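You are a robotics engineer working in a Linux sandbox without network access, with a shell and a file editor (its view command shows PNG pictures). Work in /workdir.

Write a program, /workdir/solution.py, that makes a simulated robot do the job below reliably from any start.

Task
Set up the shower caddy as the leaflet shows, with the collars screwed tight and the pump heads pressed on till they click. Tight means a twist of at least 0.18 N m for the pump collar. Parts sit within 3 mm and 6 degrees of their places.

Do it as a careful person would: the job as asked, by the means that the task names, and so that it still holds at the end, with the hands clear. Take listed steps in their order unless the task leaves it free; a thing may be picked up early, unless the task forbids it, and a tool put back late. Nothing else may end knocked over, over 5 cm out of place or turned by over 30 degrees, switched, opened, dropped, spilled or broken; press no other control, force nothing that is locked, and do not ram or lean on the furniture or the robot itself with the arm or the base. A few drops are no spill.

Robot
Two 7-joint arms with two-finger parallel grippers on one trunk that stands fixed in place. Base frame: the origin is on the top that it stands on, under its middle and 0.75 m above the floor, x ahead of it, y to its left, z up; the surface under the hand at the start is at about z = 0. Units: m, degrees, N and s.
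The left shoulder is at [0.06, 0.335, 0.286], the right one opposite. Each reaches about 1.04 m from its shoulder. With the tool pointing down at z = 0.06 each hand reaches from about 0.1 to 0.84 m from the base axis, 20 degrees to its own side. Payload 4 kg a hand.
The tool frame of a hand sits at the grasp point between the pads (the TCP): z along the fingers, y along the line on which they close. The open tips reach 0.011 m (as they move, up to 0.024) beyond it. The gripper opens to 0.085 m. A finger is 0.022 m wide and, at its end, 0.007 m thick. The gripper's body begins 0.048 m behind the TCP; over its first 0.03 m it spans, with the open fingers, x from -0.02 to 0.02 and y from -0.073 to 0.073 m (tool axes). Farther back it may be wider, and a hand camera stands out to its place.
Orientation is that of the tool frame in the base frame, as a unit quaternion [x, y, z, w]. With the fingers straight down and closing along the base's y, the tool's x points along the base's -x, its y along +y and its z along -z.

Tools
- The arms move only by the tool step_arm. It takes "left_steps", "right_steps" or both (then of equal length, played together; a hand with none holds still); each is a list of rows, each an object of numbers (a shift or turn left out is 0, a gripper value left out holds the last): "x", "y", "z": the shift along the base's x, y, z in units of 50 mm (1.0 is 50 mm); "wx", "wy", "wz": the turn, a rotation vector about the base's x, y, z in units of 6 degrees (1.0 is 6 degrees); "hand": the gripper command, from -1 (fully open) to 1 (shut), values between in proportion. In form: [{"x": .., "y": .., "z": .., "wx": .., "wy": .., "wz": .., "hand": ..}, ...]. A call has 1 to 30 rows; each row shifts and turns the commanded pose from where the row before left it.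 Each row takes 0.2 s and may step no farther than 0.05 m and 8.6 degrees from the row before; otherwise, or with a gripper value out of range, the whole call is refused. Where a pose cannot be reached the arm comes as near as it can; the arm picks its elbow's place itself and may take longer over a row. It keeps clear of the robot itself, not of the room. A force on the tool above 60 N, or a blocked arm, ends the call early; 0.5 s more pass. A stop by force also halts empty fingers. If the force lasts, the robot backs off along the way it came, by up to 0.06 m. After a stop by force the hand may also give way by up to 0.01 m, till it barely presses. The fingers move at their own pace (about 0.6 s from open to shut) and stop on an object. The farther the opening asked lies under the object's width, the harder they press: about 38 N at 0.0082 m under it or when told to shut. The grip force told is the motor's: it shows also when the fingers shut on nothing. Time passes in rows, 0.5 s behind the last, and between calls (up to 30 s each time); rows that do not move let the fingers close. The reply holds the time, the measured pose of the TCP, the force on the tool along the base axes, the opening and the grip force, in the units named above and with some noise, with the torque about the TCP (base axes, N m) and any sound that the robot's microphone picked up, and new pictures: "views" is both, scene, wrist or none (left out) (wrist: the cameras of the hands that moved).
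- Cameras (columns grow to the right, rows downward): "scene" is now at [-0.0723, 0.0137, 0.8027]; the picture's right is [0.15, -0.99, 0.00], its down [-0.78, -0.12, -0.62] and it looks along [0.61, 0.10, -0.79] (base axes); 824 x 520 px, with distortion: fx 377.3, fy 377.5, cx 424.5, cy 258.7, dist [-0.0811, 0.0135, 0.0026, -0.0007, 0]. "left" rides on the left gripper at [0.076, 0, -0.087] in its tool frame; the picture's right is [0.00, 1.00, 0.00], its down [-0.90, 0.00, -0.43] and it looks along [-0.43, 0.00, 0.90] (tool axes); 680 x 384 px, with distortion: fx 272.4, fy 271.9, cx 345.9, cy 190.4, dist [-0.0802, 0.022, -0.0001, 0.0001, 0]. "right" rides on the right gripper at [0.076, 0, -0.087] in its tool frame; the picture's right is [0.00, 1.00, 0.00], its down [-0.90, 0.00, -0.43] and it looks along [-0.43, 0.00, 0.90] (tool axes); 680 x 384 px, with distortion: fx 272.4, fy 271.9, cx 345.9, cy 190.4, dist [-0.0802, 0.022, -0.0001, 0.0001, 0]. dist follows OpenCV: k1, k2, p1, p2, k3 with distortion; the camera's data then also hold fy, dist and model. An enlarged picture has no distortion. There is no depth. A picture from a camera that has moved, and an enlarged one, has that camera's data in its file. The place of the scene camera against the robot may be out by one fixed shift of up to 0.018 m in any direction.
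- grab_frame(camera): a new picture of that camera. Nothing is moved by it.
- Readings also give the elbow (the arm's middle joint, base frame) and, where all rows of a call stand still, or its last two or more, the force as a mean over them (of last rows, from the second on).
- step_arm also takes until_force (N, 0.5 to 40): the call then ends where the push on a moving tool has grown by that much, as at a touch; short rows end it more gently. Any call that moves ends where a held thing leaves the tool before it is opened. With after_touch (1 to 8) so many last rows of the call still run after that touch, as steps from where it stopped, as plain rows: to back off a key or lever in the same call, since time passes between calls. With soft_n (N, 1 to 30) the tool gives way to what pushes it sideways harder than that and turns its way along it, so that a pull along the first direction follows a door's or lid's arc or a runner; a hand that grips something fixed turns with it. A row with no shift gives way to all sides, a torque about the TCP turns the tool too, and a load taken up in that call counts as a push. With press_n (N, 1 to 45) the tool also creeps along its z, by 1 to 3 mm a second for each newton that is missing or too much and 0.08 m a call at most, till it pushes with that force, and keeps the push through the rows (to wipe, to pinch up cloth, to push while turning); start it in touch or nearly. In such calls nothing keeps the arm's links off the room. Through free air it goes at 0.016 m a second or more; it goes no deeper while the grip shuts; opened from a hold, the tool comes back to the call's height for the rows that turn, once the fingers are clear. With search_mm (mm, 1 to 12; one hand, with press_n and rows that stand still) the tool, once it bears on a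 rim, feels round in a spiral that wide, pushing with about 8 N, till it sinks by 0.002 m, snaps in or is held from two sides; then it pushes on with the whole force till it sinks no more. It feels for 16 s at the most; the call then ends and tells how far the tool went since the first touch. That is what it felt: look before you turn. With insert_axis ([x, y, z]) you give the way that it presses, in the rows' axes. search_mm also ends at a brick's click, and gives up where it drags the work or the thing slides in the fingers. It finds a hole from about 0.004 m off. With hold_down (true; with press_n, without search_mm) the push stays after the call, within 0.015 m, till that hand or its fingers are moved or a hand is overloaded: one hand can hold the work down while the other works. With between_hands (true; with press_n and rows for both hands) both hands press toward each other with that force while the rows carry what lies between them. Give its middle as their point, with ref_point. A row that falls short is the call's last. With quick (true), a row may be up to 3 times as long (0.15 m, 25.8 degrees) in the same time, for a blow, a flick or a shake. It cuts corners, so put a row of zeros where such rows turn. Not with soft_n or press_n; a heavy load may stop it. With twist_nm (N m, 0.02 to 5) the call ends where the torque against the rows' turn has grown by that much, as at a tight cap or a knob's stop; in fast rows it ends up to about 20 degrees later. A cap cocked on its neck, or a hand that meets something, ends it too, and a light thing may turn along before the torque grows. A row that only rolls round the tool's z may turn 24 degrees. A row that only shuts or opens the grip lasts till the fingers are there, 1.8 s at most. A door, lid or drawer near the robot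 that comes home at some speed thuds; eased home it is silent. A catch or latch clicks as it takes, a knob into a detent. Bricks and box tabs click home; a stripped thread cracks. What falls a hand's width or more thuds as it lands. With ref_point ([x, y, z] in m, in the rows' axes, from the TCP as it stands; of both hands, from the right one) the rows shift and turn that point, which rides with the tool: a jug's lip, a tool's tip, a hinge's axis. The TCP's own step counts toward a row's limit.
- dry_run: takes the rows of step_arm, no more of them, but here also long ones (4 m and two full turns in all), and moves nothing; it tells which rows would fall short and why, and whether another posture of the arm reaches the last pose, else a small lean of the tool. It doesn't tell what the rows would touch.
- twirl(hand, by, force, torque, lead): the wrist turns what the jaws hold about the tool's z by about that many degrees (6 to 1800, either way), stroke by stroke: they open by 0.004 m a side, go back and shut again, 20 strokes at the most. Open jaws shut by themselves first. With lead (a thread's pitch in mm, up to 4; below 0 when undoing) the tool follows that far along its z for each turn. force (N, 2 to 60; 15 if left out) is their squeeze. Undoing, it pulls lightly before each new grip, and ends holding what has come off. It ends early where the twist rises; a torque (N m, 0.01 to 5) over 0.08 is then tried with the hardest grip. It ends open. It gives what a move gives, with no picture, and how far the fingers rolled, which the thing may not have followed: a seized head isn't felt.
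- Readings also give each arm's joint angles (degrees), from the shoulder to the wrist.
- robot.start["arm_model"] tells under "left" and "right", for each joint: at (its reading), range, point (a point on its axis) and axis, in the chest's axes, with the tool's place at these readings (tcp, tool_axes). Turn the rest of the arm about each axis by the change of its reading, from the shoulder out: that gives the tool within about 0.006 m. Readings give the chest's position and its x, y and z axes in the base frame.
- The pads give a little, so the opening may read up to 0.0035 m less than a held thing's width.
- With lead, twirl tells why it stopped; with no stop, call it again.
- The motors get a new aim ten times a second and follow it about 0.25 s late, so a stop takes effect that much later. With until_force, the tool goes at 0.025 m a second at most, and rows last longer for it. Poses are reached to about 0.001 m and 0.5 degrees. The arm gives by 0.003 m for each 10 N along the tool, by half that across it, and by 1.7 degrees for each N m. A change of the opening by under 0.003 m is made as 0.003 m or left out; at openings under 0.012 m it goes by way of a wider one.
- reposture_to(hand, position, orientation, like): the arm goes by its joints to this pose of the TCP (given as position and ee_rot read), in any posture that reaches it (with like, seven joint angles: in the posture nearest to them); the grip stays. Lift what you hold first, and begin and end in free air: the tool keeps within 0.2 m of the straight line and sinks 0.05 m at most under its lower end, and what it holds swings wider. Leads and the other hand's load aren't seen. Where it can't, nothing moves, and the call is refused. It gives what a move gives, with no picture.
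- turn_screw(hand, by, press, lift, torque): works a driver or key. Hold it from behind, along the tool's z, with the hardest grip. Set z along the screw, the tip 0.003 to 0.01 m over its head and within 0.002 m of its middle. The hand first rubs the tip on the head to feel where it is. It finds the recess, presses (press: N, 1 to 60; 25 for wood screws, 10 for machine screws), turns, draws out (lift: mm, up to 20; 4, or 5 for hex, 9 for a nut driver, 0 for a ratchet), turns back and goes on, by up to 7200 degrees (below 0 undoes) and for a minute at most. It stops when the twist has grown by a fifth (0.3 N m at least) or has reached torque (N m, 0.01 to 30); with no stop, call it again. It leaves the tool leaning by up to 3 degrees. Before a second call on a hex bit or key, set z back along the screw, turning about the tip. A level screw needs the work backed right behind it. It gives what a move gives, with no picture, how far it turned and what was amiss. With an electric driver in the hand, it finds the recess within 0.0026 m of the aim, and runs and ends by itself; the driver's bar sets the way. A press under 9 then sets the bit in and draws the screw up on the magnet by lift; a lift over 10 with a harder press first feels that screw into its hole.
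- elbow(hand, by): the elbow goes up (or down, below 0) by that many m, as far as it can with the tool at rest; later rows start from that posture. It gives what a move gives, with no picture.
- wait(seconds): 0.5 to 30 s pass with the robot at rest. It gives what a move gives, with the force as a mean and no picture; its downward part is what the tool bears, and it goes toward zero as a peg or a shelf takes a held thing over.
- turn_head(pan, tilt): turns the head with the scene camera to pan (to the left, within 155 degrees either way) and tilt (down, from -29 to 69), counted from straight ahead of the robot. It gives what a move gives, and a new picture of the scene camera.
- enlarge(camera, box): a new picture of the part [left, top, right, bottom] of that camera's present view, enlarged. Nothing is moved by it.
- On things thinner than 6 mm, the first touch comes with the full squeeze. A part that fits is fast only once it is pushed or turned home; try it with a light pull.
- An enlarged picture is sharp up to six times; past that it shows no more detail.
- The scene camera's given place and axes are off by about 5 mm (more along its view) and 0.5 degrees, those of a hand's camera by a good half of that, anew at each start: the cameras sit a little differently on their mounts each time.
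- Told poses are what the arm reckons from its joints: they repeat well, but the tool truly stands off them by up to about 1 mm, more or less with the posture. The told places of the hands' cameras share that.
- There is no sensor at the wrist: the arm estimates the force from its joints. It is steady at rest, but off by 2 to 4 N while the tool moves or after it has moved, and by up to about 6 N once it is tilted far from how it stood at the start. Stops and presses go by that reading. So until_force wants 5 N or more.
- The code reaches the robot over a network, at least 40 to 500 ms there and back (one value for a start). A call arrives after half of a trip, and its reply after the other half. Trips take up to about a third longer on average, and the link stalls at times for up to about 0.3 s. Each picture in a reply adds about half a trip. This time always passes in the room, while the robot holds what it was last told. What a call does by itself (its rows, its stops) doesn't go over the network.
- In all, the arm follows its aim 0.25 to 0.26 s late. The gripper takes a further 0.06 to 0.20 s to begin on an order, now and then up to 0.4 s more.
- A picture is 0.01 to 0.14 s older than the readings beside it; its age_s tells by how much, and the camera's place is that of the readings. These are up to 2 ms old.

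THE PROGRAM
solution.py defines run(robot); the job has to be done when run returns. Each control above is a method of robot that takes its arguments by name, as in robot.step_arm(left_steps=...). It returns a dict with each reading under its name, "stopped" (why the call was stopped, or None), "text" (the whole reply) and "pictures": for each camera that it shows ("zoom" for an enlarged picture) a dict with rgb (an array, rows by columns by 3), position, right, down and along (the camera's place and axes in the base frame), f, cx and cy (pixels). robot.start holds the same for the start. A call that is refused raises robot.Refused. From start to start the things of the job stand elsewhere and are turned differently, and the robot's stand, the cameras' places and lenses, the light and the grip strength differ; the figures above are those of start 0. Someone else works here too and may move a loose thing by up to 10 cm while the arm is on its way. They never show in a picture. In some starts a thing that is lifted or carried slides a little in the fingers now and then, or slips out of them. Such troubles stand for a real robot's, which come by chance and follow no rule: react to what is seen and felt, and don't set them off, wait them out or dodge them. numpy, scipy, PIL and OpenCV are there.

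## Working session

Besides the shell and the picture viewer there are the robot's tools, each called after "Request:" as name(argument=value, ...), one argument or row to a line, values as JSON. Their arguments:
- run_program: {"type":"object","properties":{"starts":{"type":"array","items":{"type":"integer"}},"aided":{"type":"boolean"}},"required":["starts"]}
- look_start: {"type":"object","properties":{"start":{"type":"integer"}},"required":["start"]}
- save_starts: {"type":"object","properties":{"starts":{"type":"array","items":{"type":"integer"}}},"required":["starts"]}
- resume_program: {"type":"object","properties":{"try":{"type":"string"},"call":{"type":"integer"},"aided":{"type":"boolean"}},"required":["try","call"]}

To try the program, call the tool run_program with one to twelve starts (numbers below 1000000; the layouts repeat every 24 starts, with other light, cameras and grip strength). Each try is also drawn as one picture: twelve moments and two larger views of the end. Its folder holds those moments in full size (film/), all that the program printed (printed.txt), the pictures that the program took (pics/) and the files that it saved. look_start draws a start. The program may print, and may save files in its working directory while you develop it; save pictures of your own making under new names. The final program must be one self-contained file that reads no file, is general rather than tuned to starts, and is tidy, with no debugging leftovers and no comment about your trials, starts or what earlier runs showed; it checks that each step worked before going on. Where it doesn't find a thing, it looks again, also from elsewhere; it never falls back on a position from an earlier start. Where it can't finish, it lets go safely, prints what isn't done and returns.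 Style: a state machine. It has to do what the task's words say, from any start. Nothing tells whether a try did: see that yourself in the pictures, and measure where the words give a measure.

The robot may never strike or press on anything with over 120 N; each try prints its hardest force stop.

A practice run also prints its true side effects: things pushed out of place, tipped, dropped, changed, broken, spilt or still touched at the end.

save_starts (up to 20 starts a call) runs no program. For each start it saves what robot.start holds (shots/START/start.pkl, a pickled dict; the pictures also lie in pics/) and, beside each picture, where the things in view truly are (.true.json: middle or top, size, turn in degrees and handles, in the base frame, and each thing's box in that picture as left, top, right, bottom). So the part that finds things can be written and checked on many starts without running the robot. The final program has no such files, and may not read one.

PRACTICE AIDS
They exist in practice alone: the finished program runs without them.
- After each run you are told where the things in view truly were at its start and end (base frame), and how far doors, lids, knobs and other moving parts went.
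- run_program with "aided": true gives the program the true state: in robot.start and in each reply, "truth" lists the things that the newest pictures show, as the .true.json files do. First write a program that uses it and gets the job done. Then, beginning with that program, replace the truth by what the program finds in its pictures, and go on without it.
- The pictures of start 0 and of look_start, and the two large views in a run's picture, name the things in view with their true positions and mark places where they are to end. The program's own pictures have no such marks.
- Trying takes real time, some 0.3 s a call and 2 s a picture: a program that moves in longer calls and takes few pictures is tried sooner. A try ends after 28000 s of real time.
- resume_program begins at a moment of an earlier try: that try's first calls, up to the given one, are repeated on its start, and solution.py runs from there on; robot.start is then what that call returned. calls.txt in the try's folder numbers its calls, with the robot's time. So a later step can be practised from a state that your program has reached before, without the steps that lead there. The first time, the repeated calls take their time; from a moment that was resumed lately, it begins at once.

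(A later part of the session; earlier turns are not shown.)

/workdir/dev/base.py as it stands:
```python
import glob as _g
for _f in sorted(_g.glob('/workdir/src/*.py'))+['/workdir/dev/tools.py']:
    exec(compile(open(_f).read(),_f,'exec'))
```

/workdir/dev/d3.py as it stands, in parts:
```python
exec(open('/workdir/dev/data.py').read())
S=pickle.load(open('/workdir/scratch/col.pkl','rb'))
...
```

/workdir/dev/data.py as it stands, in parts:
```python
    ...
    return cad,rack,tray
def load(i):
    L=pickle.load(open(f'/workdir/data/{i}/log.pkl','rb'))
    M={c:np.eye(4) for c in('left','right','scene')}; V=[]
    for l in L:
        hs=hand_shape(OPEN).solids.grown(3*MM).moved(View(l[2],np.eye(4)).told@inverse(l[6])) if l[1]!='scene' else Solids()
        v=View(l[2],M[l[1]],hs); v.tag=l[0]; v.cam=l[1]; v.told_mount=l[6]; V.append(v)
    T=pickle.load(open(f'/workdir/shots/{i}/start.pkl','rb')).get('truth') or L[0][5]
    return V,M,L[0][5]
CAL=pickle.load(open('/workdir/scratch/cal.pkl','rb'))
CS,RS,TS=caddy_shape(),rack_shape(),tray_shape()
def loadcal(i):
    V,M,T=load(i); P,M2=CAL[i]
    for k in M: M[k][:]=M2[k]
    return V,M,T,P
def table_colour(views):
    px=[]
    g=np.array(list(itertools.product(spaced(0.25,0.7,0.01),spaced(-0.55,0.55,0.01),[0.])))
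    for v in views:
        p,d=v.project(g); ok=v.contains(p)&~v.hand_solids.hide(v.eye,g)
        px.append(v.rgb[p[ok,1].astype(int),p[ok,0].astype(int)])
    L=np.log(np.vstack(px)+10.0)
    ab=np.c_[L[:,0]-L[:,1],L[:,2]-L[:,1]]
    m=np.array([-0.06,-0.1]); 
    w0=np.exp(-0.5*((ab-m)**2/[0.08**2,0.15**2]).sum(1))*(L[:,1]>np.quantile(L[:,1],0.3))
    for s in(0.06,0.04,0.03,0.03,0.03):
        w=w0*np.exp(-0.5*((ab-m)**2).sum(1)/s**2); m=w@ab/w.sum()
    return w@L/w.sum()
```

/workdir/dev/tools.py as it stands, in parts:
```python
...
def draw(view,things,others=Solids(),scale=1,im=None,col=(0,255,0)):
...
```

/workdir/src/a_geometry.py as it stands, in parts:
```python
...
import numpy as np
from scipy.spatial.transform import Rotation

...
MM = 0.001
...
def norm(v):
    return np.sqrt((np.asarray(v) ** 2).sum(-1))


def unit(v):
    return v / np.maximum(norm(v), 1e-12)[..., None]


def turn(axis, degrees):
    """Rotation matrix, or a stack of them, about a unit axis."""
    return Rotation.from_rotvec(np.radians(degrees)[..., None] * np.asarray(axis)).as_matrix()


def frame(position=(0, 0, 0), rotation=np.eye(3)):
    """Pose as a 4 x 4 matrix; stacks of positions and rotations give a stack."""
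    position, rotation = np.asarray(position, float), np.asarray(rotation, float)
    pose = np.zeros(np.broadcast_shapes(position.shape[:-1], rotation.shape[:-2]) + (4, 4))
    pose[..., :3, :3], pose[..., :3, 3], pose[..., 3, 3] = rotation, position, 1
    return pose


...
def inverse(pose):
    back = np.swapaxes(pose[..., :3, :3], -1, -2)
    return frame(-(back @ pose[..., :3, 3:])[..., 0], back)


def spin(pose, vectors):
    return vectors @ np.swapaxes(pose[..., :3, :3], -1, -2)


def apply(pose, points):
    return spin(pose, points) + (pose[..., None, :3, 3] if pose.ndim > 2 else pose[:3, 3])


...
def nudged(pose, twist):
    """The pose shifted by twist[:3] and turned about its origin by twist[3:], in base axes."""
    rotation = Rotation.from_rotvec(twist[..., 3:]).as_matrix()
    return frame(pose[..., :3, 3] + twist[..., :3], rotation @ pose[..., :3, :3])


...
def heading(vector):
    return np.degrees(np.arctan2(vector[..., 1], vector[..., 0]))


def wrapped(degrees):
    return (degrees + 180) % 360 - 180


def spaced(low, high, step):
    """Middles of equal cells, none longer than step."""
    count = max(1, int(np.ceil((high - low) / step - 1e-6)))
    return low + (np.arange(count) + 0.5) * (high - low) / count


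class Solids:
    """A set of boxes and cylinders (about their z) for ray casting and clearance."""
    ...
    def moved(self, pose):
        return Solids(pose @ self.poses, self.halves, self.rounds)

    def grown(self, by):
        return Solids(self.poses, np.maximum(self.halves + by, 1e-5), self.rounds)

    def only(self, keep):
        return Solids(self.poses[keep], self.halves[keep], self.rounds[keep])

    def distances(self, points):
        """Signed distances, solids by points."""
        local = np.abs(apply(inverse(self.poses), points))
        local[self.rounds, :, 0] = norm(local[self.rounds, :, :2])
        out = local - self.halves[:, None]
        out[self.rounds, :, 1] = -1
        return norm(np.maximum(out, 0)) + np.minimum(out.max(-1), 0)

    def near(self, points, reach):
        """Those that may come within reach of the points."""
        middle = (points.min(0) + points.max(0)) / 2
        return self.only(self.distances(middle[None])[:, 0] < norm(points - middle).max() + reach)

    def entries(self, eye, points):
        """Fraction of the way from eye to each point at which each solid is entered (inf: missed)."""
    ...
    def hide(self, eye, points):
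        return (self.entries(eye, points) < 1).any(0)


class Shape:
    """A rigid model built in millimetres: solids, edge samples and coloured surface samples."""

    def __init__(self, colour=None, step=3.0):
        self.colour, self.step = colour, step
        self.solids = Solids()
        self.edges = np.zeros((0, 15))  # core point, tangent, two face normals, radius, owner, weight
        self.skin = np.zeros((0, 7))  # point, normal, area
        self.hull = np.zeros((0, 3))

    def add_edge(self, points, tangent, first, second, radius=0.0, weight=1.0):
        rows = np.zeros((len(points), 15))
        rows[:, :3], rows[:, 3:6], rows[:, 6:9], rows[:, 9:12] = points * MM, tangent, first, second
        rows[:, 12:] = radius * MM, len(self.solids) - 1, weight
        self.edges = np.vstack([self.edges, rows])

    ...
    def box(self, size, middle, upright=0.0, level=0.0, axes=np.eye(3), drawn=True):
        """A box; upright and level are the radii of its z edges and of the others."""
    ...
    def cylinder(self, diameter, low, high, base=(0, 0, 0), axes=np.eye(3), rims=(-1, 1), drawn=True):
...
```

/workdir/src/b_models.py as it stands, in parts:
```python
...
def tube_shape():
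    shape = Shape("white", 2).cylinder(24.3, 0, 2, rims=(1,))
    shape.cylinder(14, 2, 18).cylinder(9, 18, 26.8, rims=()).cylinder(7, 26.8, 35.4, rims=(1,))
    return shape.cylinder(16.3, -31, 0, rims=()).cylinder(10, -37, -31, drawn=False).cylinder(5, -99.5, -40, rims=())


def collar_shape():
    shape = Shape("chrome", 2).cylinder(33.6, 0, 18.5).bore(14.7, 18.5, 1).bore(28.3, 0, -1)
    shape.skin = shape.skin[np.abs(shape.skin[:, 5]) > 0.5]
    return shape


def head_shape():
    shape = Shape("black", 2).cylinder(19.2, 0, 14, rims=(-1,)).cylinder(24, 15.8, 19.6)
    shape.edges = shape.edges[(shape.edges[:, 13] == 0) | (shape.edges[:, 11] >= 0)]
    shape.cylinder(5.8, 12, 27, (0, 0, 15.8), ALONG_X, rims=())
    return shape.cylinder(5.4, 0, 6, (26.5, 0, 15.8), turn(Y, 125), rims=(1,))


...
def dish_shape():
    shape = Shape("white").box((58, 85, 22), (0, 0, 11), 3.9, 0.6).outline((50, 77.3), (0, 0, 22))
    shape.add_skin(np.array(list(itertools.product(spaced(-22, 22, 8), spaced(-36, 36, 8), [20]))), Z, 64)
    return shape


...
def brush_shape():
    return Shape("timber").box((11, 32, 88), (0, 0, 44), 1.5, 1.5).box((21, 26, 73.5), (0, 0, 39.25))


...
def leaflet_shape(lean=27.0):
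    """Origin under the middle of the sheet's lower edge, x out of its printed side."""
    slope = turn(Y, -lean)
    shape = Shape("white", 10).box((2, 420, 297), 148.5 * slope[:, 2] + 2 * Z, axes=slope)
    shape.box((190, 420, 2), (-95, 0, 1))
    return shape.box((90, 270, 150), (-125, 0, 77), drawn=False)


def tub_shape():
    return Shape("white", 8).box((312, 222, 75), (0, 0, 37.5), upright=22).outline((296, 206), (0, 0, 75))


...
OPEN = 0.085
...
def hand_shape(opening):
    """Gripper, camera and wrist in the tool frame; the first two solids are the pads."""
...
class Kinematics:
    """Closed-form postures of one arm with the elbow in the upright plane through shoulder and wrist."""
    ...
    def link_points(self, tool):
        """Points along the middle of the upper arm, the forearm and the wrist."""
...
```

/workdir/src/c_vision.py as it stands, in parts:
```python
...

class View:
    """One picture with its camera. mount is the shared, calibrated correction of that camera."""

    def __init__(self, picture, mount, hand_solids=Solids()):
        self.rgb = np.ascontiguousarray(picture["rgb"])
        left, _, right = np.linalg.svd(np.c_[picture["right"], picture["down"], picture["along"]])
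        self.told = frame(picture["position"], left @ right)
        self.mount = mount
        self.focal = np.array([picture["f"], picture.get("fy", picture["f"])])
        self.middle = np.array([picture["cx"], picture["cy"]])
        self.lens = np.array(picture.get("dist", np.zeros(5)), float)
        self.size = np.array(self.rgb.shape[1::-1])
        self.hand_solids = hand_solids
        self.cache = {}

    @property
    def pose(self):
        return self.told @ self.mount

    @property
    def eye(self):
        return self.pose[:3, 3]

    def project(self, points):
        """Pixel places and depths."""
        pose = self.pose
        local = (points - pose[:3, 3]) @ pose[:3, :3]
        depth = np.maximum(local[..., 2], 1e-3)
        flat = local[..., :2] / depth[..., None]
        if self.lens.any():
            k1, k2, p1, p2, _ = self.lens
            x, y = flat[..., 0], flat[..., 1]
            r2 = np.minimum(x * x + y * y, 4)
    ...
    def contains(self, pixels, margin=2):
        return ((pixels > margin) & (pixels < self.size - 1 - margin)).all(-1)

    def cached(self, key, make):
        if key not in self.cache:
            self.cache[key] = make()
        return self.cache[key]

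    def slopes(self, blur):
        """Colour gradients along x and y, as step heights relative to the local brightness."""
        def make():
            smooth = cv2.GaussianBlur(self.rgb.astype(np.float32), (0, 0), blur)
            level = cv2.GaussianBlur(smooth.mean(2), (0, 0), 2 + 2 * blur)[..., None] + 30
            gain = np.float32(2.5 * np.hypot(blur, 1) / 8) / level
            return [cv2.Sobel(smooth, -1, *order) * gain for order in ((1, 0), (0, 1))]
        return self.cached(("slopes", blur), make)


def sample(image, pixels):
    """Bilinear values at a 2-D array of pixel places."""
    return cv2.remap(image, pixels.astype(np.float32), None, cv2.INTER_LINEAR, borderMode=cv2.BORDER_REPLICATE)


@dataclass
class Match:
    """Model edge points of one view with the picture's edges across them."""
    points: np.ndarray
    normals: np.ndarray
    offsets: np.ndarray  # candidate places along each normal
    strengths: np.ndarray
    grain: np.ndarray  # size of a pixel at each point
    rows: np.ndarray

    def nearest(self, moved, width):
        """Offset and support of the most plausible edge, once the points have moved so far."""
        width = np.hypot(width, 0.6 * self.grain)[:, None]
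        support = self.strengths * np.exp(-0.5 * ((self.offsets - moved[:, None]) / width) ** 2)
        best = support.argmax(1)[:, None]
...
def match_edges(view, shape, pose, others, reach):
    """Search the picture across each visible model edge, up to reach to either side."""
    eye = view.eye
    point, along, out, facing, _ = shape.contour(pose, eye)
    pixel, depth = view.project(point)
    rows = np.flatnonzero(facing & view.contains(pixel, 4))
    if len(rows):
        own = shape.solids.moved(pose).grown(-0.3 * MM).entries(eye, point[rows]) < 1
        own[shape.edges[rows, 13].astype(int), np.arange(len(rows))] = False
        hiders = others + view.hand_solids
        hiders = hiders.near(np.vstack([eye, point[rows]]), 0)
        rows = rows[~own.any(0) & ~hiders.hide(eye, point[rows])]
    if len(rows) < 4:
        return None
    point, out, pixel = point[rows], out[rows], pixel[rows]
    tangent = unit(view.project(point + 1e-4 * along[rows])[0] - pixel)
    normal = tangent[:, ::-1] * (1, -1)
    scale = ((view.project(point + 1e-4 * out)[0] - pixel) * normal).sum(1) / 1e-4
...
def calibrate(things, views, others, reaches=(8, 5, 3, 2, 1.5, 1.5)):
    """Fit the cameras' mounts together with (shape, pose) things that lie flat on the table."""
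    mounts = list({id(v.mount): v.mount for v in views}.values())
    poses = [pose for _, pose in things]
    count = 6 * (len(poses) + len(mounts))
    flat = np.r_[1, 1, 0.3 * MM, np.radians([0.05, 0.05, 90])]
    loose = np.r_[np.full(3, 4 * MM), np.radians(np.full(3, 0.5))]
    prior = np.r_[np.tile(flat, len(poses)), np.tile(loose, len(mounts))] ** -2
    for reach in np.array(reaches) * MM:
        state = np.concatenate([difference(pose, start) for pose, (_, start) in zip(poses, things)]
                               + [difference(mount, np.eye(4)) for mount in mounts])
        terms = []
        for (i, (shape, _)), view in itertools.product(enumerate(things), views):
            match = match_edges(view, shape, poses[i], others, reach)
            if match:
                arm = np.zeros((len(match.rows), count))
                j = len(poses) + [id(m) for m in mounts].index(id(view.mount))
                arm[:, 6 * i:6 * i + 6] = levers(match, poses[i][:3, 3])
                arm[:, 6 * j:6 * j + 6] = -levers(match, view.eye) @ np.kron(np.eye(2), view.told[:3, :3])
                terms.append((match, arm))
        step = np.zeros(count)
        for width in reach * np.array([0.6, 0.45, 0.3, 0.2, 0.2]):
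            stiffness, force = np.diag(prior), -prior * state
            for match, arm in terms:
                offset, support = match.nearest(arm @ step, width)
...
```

View /workdir/scratch/o.png

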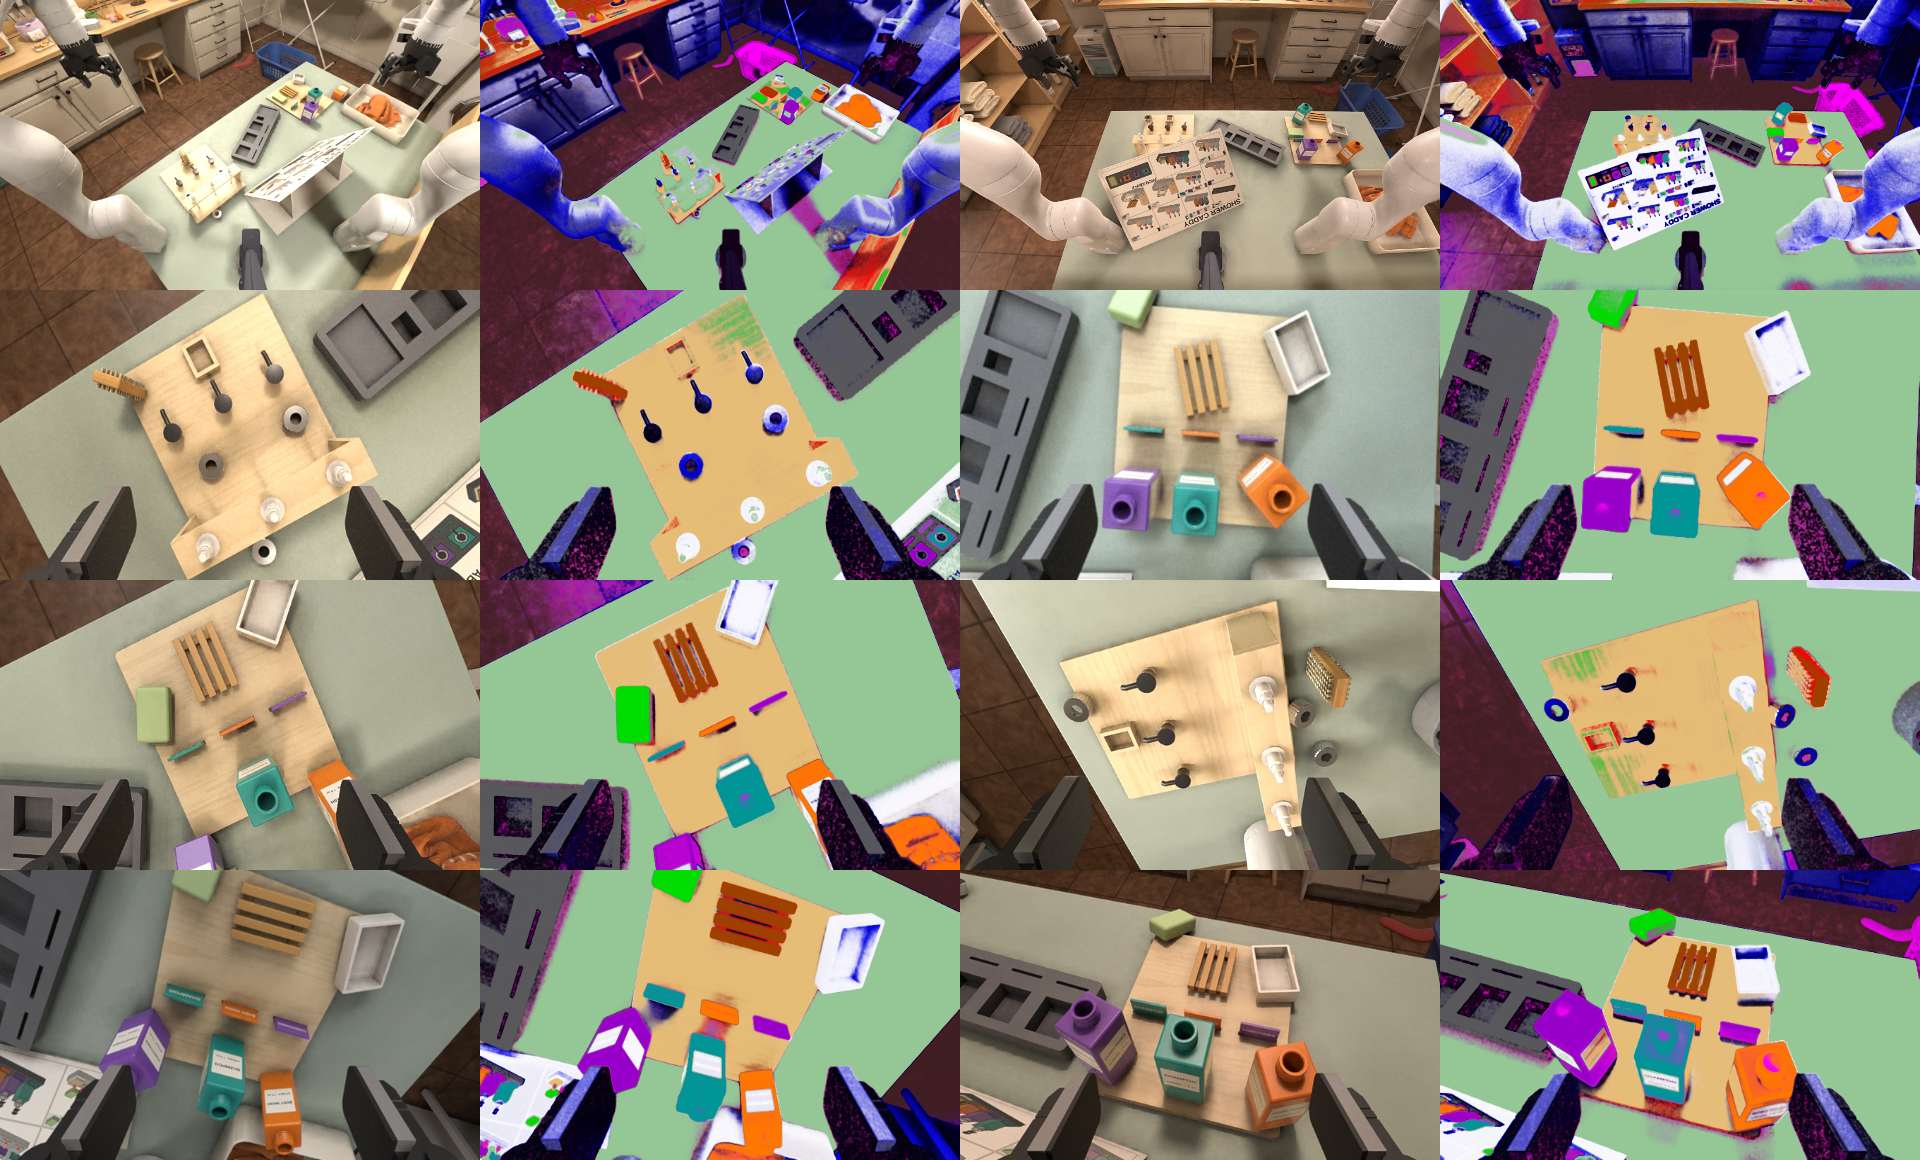

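```bash
cd /workdir; python3 - <<'E'
import re
s=open('src/a_geometry.py').read()
s=s.replace('''    def __init__(self, colour=None, step=3.0):
        self.colour, self.step = colour, step
''','''    def __init__(self, colours="", step=3.0):
        self.colours, self.step = frozenset(colours.split()), step
''')
s=s.replace('''    def add_edge(self, points, tangent, first, second, radius=0.0, weight=1.0):
        rows = np.zeros((len(points), 15))''','''    @property
    def middle(self):
        return (self.hull.min(0) + self.hull.max(0)) / 2

    @property
    def radius(self):
        return norm(self.hull - self.middle).max()

    def add_edge(self, points, tangent, first, second, radius=0.0):
        rows = np.zeros((len(points), 14))''')
s=s.replace("rows[:, 12:] = radius * MM, len(self.solids) - 1, weight","rows[:, 12:] = radius * MM, len(self.solids) - 1")
s=s.replace("np.zeros((0, 15))  # core point, tangent, two face normals, radius, owner, weight","np.zeros((0, 14))  # core point, tangent, two face normals, radius, owner")
open('src/a_geometry.py','w').write(s)
s=open('src/b_models.py').read()
s=s.replace('Shape("white", 2).cylinder(24.3','Shape("white", 2).cylinder(24.3')
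s=s.replace('Shape("chrome", 2)','Shape("chrome white grey black", 2)').replace('Shape("black", 2)','Shape("black chrome", 2)')
s=s.replace('Shape("white").box((58','Shape("white chrome").box((58').replace('Shape("timber").box((11','Shape("timber bristle").box((11')
s=s.replace('Shape("white", 10)','Shape("white chrome grey", 10)').replace('Shape("white", 8)','Shape("white chrome orange", 8)')
open('src/b_models.py','w').write(s)
s=open('src/c_vision.py').read()
s=s.replace('''class View:
    """One picture with its camera. mount is the shared, calibrated correction of that camera."""

    def __init__(self, picture, mount, hand_solids=Solids()):''','''# Colours relative to the table's, as (brightness, red over green, blue over green) in logarithms:
# the share of the picture, the mean, and the lower triangle of the spread.
COLOURS = {
    "table": (4, -0.01, 0.00, 0.00, 0.160, -0.002, 0.015, 0.005, -0.001, 0.017),
    "wood": (3, 0.04, 0.17, -0.14, 0.177, -0.008, 0.023, 0.013, -0.010, 0.024),
    "floor": (1, -1.15, 0.42, -0.12, 0.250, 0, 0.080, 0, 0, 0.060),
    "other": (1, -0.60, 0.10, -0.05, 0.600, 0, 0.400, 0, 0, 0.400),
    "grey": (1, -0.33, 0.05, 0.09, 0.141, 0.004, 0.015, 0.004, 0.001, 0.018),
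    "white": (1, 0.11, 0.09, 0.01, 0.182, -0.020, 0.026, 0.029, -0.021, 0.027),
    "black": (1, -0.78, 0.13, -0.03, 0.254, 0.000, 0.043, -0.010, -0.074, 0.040),
    "chrome": (0.5, -0.41, 0.11, 0.02, 0.332, -0.025, 0.030, 0.028, -0.038, 0.032),
    "bristle": (0.5, -0.46, 0.24, -0.28, 0.299, -0.013, 0.070, 0.021, -0.101, 0.036),
    "timber": (1, -0.25, 0.30, -0.38, 0.310, -0.034, 0.025, 0.062, -0.042, 0.049),
    "green": (1, 0.03, -0.05, -0.23, 0.200, -0.007, 0.032, 0.020, 0.008, 0.029),
    "teal": (1, -0.50, -0.53, -0.02, 0.274, 0.062, 0.268, 0.010, -0.029, 0.032),
    "purple": (1, -0.41, 0.38, 0.57, 0.233, -0.021, 0.085, -0.023, 0.140, 0.098),
    "orange": (1, -0.51, 0.57, -0.58, 0.271, -0.048, 0.089, 0.075, -0.146, 0.098),
}


@dataclass
class Camera:
    """What is learnt about a camera: the error of its told pose and the colour in which it shows the table."""
    mount: np.ndarray = field(default_factory=lambda: np.eye(4))
    table: np.ndarray = None

    def balance(self, views):
        """Take the commonest pale green in the working area for the table."""
        area = np.array(list(itertools.product(spaced(0.25, 0.7, 0.01), spaced(-0.55, 0.55, 0.01), [0.0])))
        samples = []
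        for view in views:
            pixels, _ = view.project(area)
            x, y = pixels[view.contains(pixels) & ~view.robot.hide(view.eye, area)].astype(int).T
            samples.append(np.log(view.rgb[y, x] + 10.0))
        samples = np.vstack(samples)
        tints, tint = samples[:, [0, 2]] - samples[:, 1:2], np.array([-0.04, -0.1])
        prior = np.exp(-0.5 * norm((tints - tint) / (0.08, 0.15)) ** 2)
        prior *= samples[:, 1] > np.quantile(samples[:, 1], 0.3)
        for width in (0.06, 0.04, 0.03, 0.03, 0.03):
            weight = prior * np.exp(-0.5 * (norm(tints - tint) / width) ** 2) + 1e-12
            tint = weight @ tints / weight.sum()
        self.table = weight @ samples / weight.sum()


class View:
    """One picture with its camera and with the robot's own solids as they stood."""

    def __init__(self, picture, camera, robot=Solids()):''')
s=s.replace("        self.mount = mount\n","        self.camera, self.robot = camera, robot\n").replace("        self.hand_solids = hand_solids\n","")
s=s.replace("return self.told @ self.mount","return self.told @ self.camera.mount").replace("view.hand_solids","view.robot")
s=s.replace("{id(v.mount): v.mount for v in views}","{id(v.camera): v.camera.mount for v in views}").replace("index(id(view.mount))","index(id(view.camera.mount))")
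s=s.replace('''        return self.cached(("slopes", blur), make)
''','''        return self.cached(("slopes", blur), make)

    def classify(self):
        """Each colour's chance at each pixel, in 255ths; a clipped channel counts as at least that bright."""
        smooth = cv2.GaussianBlur(self.rgb.astype(np.float32), (0, 0), 0.8)
        red, green, blue = cv2.split(np.log(smooth + 10) - self.camera.table.astype(np.float32))
        light, warm, cool = (red + green + blue) / 3, red - green, blue - green
        clipped = smooth[..., 0] > 248, smooth[..., 1] > 248
        chances = {}
        for name, (share, l, w, c, ll, wl, ww, cl, cw, cc) in COLOURS.items():
            first = (light - l) / ll
            second, third = warm - w - wl * first, cool - c - cl * first
            second = np.where(clipped[0] & (second < 0), 0.2 * second, second) / ww
            third = (np.where(clipped[1] & (third > 0), 0.3 * third, third) - cw * second) / cc
            chances[name] = share / (ll * ww * cc) / np.square(np.square(5 + first ** 2 + second ** 2 + third ** 2))
        total = sum(chances.values())
        return {name: (255 * chance / total).astype(np.uint8) for name, chance in chances.items()}

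    def chance(self, colours):
        chances = self.cached("chances", self.classify)
        return sum(chances[name].astype(np.float32) for name in colours) / 255
''')
open('src/c_vision.py','w').write(s)
E
cat > src/d_search.py <<'E'


# ------------------------------------------------------------ finding things

RANDOM = np.random.default_rng(0)
UPRIGHT = np.eye(3)[None]
ON_ANY_FACE = np.array([np.eye(3), turn(X, 90), turn(X, -90), turn(Y, 90), turn(Y, -90), turn(X, 180)])


@dataclass(eq=False)
class Thing:
    name: str
    shape: Shape
    rests: np.ndarray = None  # the few ways in which a fixture can stand; a part may lie anyhow
    pose: np.ndarray = None

    @property
    def solids(self):
        return self.shape.solids.moved(self.pose)

    @property
    def middle(self):
        return apply(self.pose, self.shape.middle)


def solids_of(things):
    return sum((thing.solids for thing in things if thing.pose is not None), Solids())


def thinned(rows, count):
    return rows[RANDOM.permutation(len(rows))[:count]].astype(np.float32)


class Surroundings:
    """The known things as they bear on the search for one more."""

    def __init__(self, shape, others):
        self.solids = solids_of(others)
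        self.alike = solids_of(t for t in others if t.shape.colours & shape.colours).grown(2 * MM)
        self.boards = solids_of(t for t in others if "wood" in t.shape.colours)

    def heights(self, points):
        """Height of the table or board under each point."""
        low = self.boards.only(self.boards.poses[:, 2, 3] < 0.01)
        over = low.distances(points * (1, 1, 0) + 0.005 * Z) < 0
        return (over * 2 * low.halves[:, 2:]).max(0, initial=0)

    def awkwardness(self, hulls):
        """How far each set of hull points floats in the air or sinks into table and boards."""
        points = hulls.reshape(-1, 3)
        gap, sunk = (np.minimum(solids.near(points, 0.01).distances(points).min(0, initial=1), points[:, 2])
                     .reshape(len(hulls), -1).min(1) for solids in (self.solids, self.boards))
        return np.clip(gap - 2 * MM, 0, 0.02) + np.maximum(-sunk - 1.5 * MM, 0)


class Patch:
    """A square cut of one view round a place, holding what speaks for a shape at two levels of blur."""
    SIZE = 128

    def __init__(self, view, shape, around, middle, radius):
        along, distance = unit(middle - view.eye), norm(middle - view.eye)
        right = unit(np.cross(view.pose[:3, 1], along))
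        pose = frame(view.eye, np.c_[right, np.cross(along, right), along])
        self.back, self.focal = inverse(pose), self.SIZE / 2 * distance / radius
        ticks = (np.arange(self.SIZE) + 0.5 - self.SIZE / 2) / self.focal
        rays = np.stack([*np.meshgrid(ticks, ticks), np.ones((self.SIZE,) * 2)], -1)
        points = apply(pose, rays * distance)
        pixels, depths = view.project(points)
        inside = view.contains(pixels) & (depths > 0.5 * distance)
        coarse = points[::2, ::2].reshape(-1, 3)

        def first_hit(solids):
            apart = norm(np.cross(solids.poses[:, :3, 3] - view.eye, along)) - norm(solids.halves)
            hits = solids.only(apart < 2 * radius).entries(view.eye, coarse).min(0, initial=9)
            return np.kron(hits.reshape(self.SIZE // 2, -1), np.ones((2, 2))) * distance

        def cut(image):
            blur = 0.5 * view.focal[0] / self.focal
            return sample(cv2.GaussianBlur(image, (0, 0), blur) if blur > 0.6 else image, pixels)

        depth = np.where(inside, first_hit(around.solids + view.robot) + 4 * MM, 0)
        depth[[0, -1]] = depth[:, [0, -1]] = 0
        colour = cut(view.chance(shape.colours))
        region = np.minimum(2 * colour - 1, np.where(first_hit(around.alike) < 8 * distance, -0.1, 1))
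        layers = np.dstack([np.log(cut(view.rgb.astype(np.float32)) + 25), 0.4 * colour])
        layers = cv2.GaussianBlur(layers, (0, 0), 0.6)
        gx, gy = (cv2.Sobel(layers, -1, *order) / 8 for order in ((1, 0), (0, 1)))
        grain = np.dstack([(gx * gx - gy * gy).sum(2), (2 * gx * gy).sum(2)])
        grain /= (norm(grain) + 0.06 ** 2)[..., None]
        self.depth = depth.astype(np.float32).ravel()
        self.regions = [cv2.GaussianBlur(region, (0, 0), s).astype(np.float32).ravel() for s in (2.5, 0.8)]
        self.grains = [(cv2.GaussianBlur(grain, (0, 0), s) * gain).reshape(-1, 2).T.copy()
                       for s, gain in ((3, 1.5), (1, 1))]
        self.useful = (depth > distance - radius)[32:96, 32:96].mean() > 0.1

    def look_up(self, x, y, z):
        """Index of each point's pixel and whether the point shows there."""
        scale = np.float32(self.focal) / np.maximum(z, 0.01)
        column, row = (np.clip(c * scale + self.SIZE / 2, 0, self.SIZE - 1).astype(np.int32) for c in (x, y))
        index = row * self.SIZE + column
        return index, z < self.depth[index]

    def tally(self, poses, skin, edges, level):
        """For each pose: colour evidence, area in view, edge evidence and edges in view."""
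        local = (self.back @ poses).astype(np.float32)
        rows, origin = np.moveaxis(local[:, :3, :3], 1, 0), local[:, :3, 3].T[..., None]
        eye = inverse(local)[:, :3, 3].astype(np.float32)

        def lean(points, normals):
            return eye @ normals.T - (points * normals).sum(1)

        x, y, z = rows @ skin[:, :3].T + origin
        index, shows = self.look_up(x, y, z)
        area = np.maximum(lean(skin[:, :3], skin[:, 3:6]), 0) / np.maximum(z, 0.01) * skin[:, 6] * shows
        colour = (area * self.regions[level][index]).sum(1)
        barrel = ~edges[:, 6:9].any(1)
        points = edges[:, :3] + 0.75 * edges[:, 12:13] * (edges[:, 6:9] + edges[:, 9:12])
        x, y, z = rows @ points.T + origin
        tx, ty = rows[:2] @ edges[:, 3:6].T
        length = np.sqrt(tx * tx + ty * ty) + 1e-6
        tx, ty, swell = tx / length, ty / length, edges[:, 12] * barrel
        index, shows = self.look_up(x - swell * ty, y + swell * tx, z - 2 * swell)
        seen = shows * length * (barrel | (lean(points, edges[:, 6:9]) > 0) | (lean(points, edges[:, 9:12]) > 0))
        even, odd = self.grains[level]
        edge = (seen * (even[index] * (ty * ty - tx * tx) - odd[index] * 2 * tx * ty)).sum(1)
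        whole = skin[:, 6].sum() / 4, 0.55 * len(edges)
        return np.array([colour / whole[0], area.sum(1) / whole[0], edge / whole[1], seen.sum(1) / whole[1]])


@dataclass
class Finding:
    pose: np.ndarray
    score: float
    colour: float  # from -1 to 1: how well the colour fits where the thing shows
    edge: float  # from 0 to 1: how well its edges show
    seen: float  # in how many whole views it shows


class Search:
    """Hill climbing over many guesses of one thing's pose near a place."""
    ROUNDS = ((64, 10, 0.16, 0), (32, 16, 0.1, 0), (16, 24, 0.07, 0), (12, 32, 0.04, 1), (8, 40, 0.025, 1),
              (6, 50, 0.012, 1))  # guesses kept, tries for each, step size, level of sharpness

    def __init__(self, thing, views, around, middle, spread):
        self.thing, self.shape, self.around = thing, thing.shape, around
        self.middle, self.spread = middle, spread
        patches = (Patch(view, self.shape, around, middle, 1.15 * self.shape.radius + 1.5 * spread)
                   for view in views if view.contains(view.project(middle)[0], -60))
        self.patches = [patch for patch in patches if patch.useful]
        self.skin, self.edges = thinned(self.shape.skin, 150), thinned(self.shape.edges, 260)
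        self.hull = self.shape.hull[ConvexHull(self.shape.hull).vertices]

    def tally(self, poses, level):
        return sum((patch.tally(poses, self.skin, self.edges, level) for patch in self.patches),
                   np.zeros((4, len(poses))))

    def scores(self, poses, level):
        colour, _, edge, _ = self.tally(poses, level)
        score = (colour + 1.5 * edge) / max(len(self.patches), 1) ** 0.5
        if self.thing.rests is None:
            score += 0.08 * poses[:, 2, 2] - self.around.awkwardness(apply(poses, self.hull)) / 0.02
        return score

    def guesses(self, count):
        if self.thing.rests is None:
            rests = ON_ANY_FACE[np.maximum(RANDOM.integers(-4, 6, count), 0)]
            tilts = RANDOM.normal(size=(count, 3)) * RANDOM.choice([0, 0, 0.2, 0.2, 0.5], (count, 1))
            rests = Rotation.from_rotvec(tilts).as_matrix() @ rests
        else:
            rests = self.thing.rests[RANDOM.integers(len(self.thing.rests), size=count)]
        poses = frame(rotation=turn(Z, RANDOM.uniform(0, 360, count)) @ rests)
        middles = self.middle + RANDOM.normal(size=(count, 3)) * self.spread / 2
        poses[:, :3, 3] = middles - spin(poses, self.shape.middle)
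        floor = 0
        if self.thing.rests is None:
            floor = self.around.heights(middles) * RANDOM.choice([0, 1, 1], count)
            aloft = self.middle[2] - self.shape.radius > 0.012 or len(self.around.solids.near(self.middle[None], 0.02))
            lowest = apply(poses, self.hull)[..., 2].min(1)
            floor = np.where(aloft & (RANDOM.random(count) < 0.3), np.maximum(lowest, 0), floor)
            poses[:, 2, 3] += floor - lowest
        else:
            poses[:, 2, 3] -= apply(poses, self.hull)[..., 2].min(1) - self.hull[:, 2].min()
        return poses

    def varied(self, poses, tries, size):
        steps = RANDOM.normal(size=(len(poses), tries, 6)) * size * RANDOM.uniform(0.3, 1.3, (len(poses), tries, 1))
        steps[:, 0] = 0
        steps[..., :3] *= 0.7 * self.shape.radius
        if self.thing.rests is None:
            steps[:, ::2, 2:5] = 0
        else:
            steps[..., 2:5] = 0
        centre = frame(self.shape.middle)
        return nudged((poses @ centre)[:, None], steps) @ inverse(centre)

    def best(self, known=()):
        poses = np.concatenate([self.guesses(1500), np.reshape(known, (-1, 4, 4))])
        scores = self.scores(poses, 0)
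        scores[1500:] = np.inf
        for keep, tries, size, level in self.ROUNDS:
            tried = self.varied(poses[np.argsort(-scores)[:keep]], tries, size)
            scores = self.scores(tried.reshape(-1, 4, 4), level).reshape(keep, tries)
            poses, scores = tried[np.arange(keep), scores.argmax(1)], scores.max(1)
        return self.judge(poses[scores.argmax()])

    def judge(self, pose):
        colour, area, edge, edges = self.tally(pose[None], 1)[:, 0]
        return Finding(pose, self.scores(pose[None], 1)[0], colour / (area + 0.05), edge / (edges + 0.05), area)


def likely_places(thing, views, around, count):
    """Places where the views agree on the thing's colour and no known thing explains it."""
    shape = thing.shape
    size = np.sqrt(shape.skin[:, 6].sum() / 4) * MM
    step = np.clip(size / 4, 0.006, 0.02)
    heights = [shape.middle[2]] if thing.rests is not None else np.arange(0.012, 0.03 + shape.radius, 0.018)
    grid = np.stack(np.meshgrid(np.arange(0.08, 1.05, step), np.arange(-0.8, 0.7, step), heights), -1).reshape(-1, 3)
    evidence, inside = np.zeros((2, len(views), len(grid)), np.float32)
    for i, view in enumerate(views):
        pixels, depths = view.project(grid)
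        inside[i] = shown = view.contains(pixels)
        if shown.any():
            width = int(np.clip(0.6 * size * view.focal[0] / np.median(depths[shown]), 2, 150))
            x, y = pixels[shown].astype(int).T
            evidence[i, shown] = cv2.blur(view.chance(shape.colours), (width, width))[y, x]
    keep = ((evidence - 0.25) * inside).max(0) > 0
    keep &= evidence.sum(0) > 0.12 * inside.sum(0)
    grid, evidence, inside = grid[keep], evidence[:, keep], inside[:, keep] > 0
    votes = np.zeros(len(grid))
    for view, seen, shown in zip(views, evidence, inside):
        for some in np.array_split(np.flatnonzero(shown), shown.sum() // 4000 + 1):
            free = ~(around.solids + view.robot).hide(view.eye, grid[some])
            free &= np.isinf(around.alike.entries(view.eye, grid[some]).min(0, initial=np.inf))
            votes[some] += (seen[some] - 0.2) * free
    places = []
    while len(places) < count and votes.max(initial=0) > 0.1:
        places.append(grid[votes.argmax()])
        votes[norm(grid - places[-1]) < max(0.8 * shape.radius, 0.025)] = 0
    return places


def find(thing, views, others, count=4):
    """The best finding of the thing anywhere in the views, or None."""
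    around = Surroundings(thing.shape, others)
    spread = max(0.25 * thing.shape.radius, 0.008)
    findings = [Search(thing, views, around, place, spread).best()
                for place in likely_places(thing, views, around, count)]
    return max(findings, key=lambda finding: finding.score, default=None)
E
sed -i 's/^from scipy.spatial.transform import Rotation/from scipy.spatial import ConvexHull\nfrom scipy.spatial.transform import Rotation/' src/a_geometry.py
python3 - <<'E'
s=open('/workdir/dev/data.py').read()
a,b=s.index('def load(i)'),s.index('CAL=pickle')
s=s[:a]+'''def arm_solids(K,tool):
    P=K.link_points(tool); out=hand_shape(OPEN).solids.grown(3*MM).moved(tool)
    for p,q in((K.shoulder,P[6]),(P[6],P[13])):
        z=unit(q-p); x=unit(np.cross(z,[.3,.5,.1])); out+=Solids(frame((p+q)/2,np.c_[x,np.cross(z,x),z]),[.06,.06,norm(q-p)/2+.05],[True])
    return out
def load(i):
    L=pickle.load(open(f'/workdir/data/{i}/log.pkl','rb'))
    st=pickle.load(open(f'/workdir/shots/{i}/start.pkl','rb'))
    M={c:Camera() for c in('left','right','scene')}; V=[]
    post=Solids(frame((0,0,.15)),[.065,.065,.15],[True])+Solids(frame((0,0,.286)),[.09,.3,.06],[False])
    for l in L:
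        hs=hand_shape(OPEN).solids.grown(3*MM).moved(View(l[2],None).told@inverse(l[6])) if l[1]!='scene' else sum((arm_solids(Kinematics(h,st),frame((.42,.43*s,.4),np.diag([1.,-1,-1]))) for h,s in(('left',1),('right',-1))),Solids())
        v=View(l[2],M[l[1]],hs+post.only([True,False])); v.tag=l[0]; v.cam=l[1]; v.told_mount=l[6]; V.append(v)
    for c in M: M[c].balance([v for v in V if v.cam==c])
    return V,M,L[0][5]
'''+s[b:s.index('def table_colour')].replace("M[k][:]=M2[k]","M[k].mount[:]=M2[k]")
open('/workdir/dev/data.py','w').write(s)
E
cat > dev/t1.py <<'E'
exec(open('/workdir/dev/data.py').read())
ims=[]
for i in map(int,sys.argv[1:]):
    V,M,T=load(i); P=CAL[i][0]; t0=time.time()
    TH=[Thing('caddy',CS,UPRIGHT),Thing('leaflet',leaflet_shape(),np.array([np.eye(3),turn(Y,-78.3)])),Thing('tub',tub_shape(),UPRIGHT),Thing('rack',RS,UPRIGHT),Thing('tray',TS,UPRIGHT)]
    msg=''
    for t,p in zip(TH,(P[0],None,None,P[1],P[2])):
        f=find(t,V[:1],[o for o in TH if o.pose is not None])
        if f is None: msg+=f' | {t.name} none'; continue
        t.pose=f.pose; msg+=f' | {t.name} {f.score:.2f} c{f.colour:.2f} e{f.edge:.2f}'
        if p is not None: msg+=f' d{norm(f.pose[:3,3]-p[:3,3])*1000:.0f} y{wrapped(heading(f.pose[:3,0])-heading(p[:3,0])):.0f}'
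    print(i,msg,round(time.time()-t0,1))
    ims.append(cv2.resize(draw(V[0],[(t.shape,t.pose) for t in TH if t.pose is not None])[100:,60:780],(490,286)))
ims+=[ims[0]*0]*(-len(ims)%4)
cv2.imwrite('/workdir/scratch/o.png',np.vstack([np.hstack(ims[i:i+4]) for i in range(0,len(ims),4)]))
E
python3 dev/t1.py 0 1 2 3 4 5 6 7 8 9 10 11
```

```text
Traceback (most recent call last):
  File "/workdir/dev/t1.py", line 8, in <module>
    f=find(t,V[:1],[o for o in TH if o.pose is not None])
  File "/workdir/src/d_search.py", line 246, in find
    findings = [Search(thing, views, around, place, spread).best()
                ~~~~~~~~~~~~~~~~~~~~~~~~~~~~~~~~~~~~~~~~~~~~~~~~^^
  File "/workdir/src/d_search.py", line 201, in best
    tried = self.varied(poses[np.argsort(-scores)[:keep]], tries, size)
  File "/workdir/src/d_search.py", line 194, in varied
    return nudged((poses @ centre)[:, None], steps) @ inverse(centre)
           ~~~~~~^^^^^^^^^^^^^^^^^^^^^^^^^^^^^^^^^^
  File "/workdir/src/a_geometry.py", line 61, in nudged
    rotation = Rotation.from_rotvec(twist[..., 3:]).as_matrix()
               ~~~~~~~~~~~~~~~~~~~~^^^^^^^^^^^^^^^^
  File "scipy/spatial/transform/_rotation.pyx", line 1280, in scipy.spatial.transform._rotation.Rotation.from_rotvec
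ValueError: Expected `rot_vec` to have shape (3,) or (N, 3), got (64, 10, 3)
```

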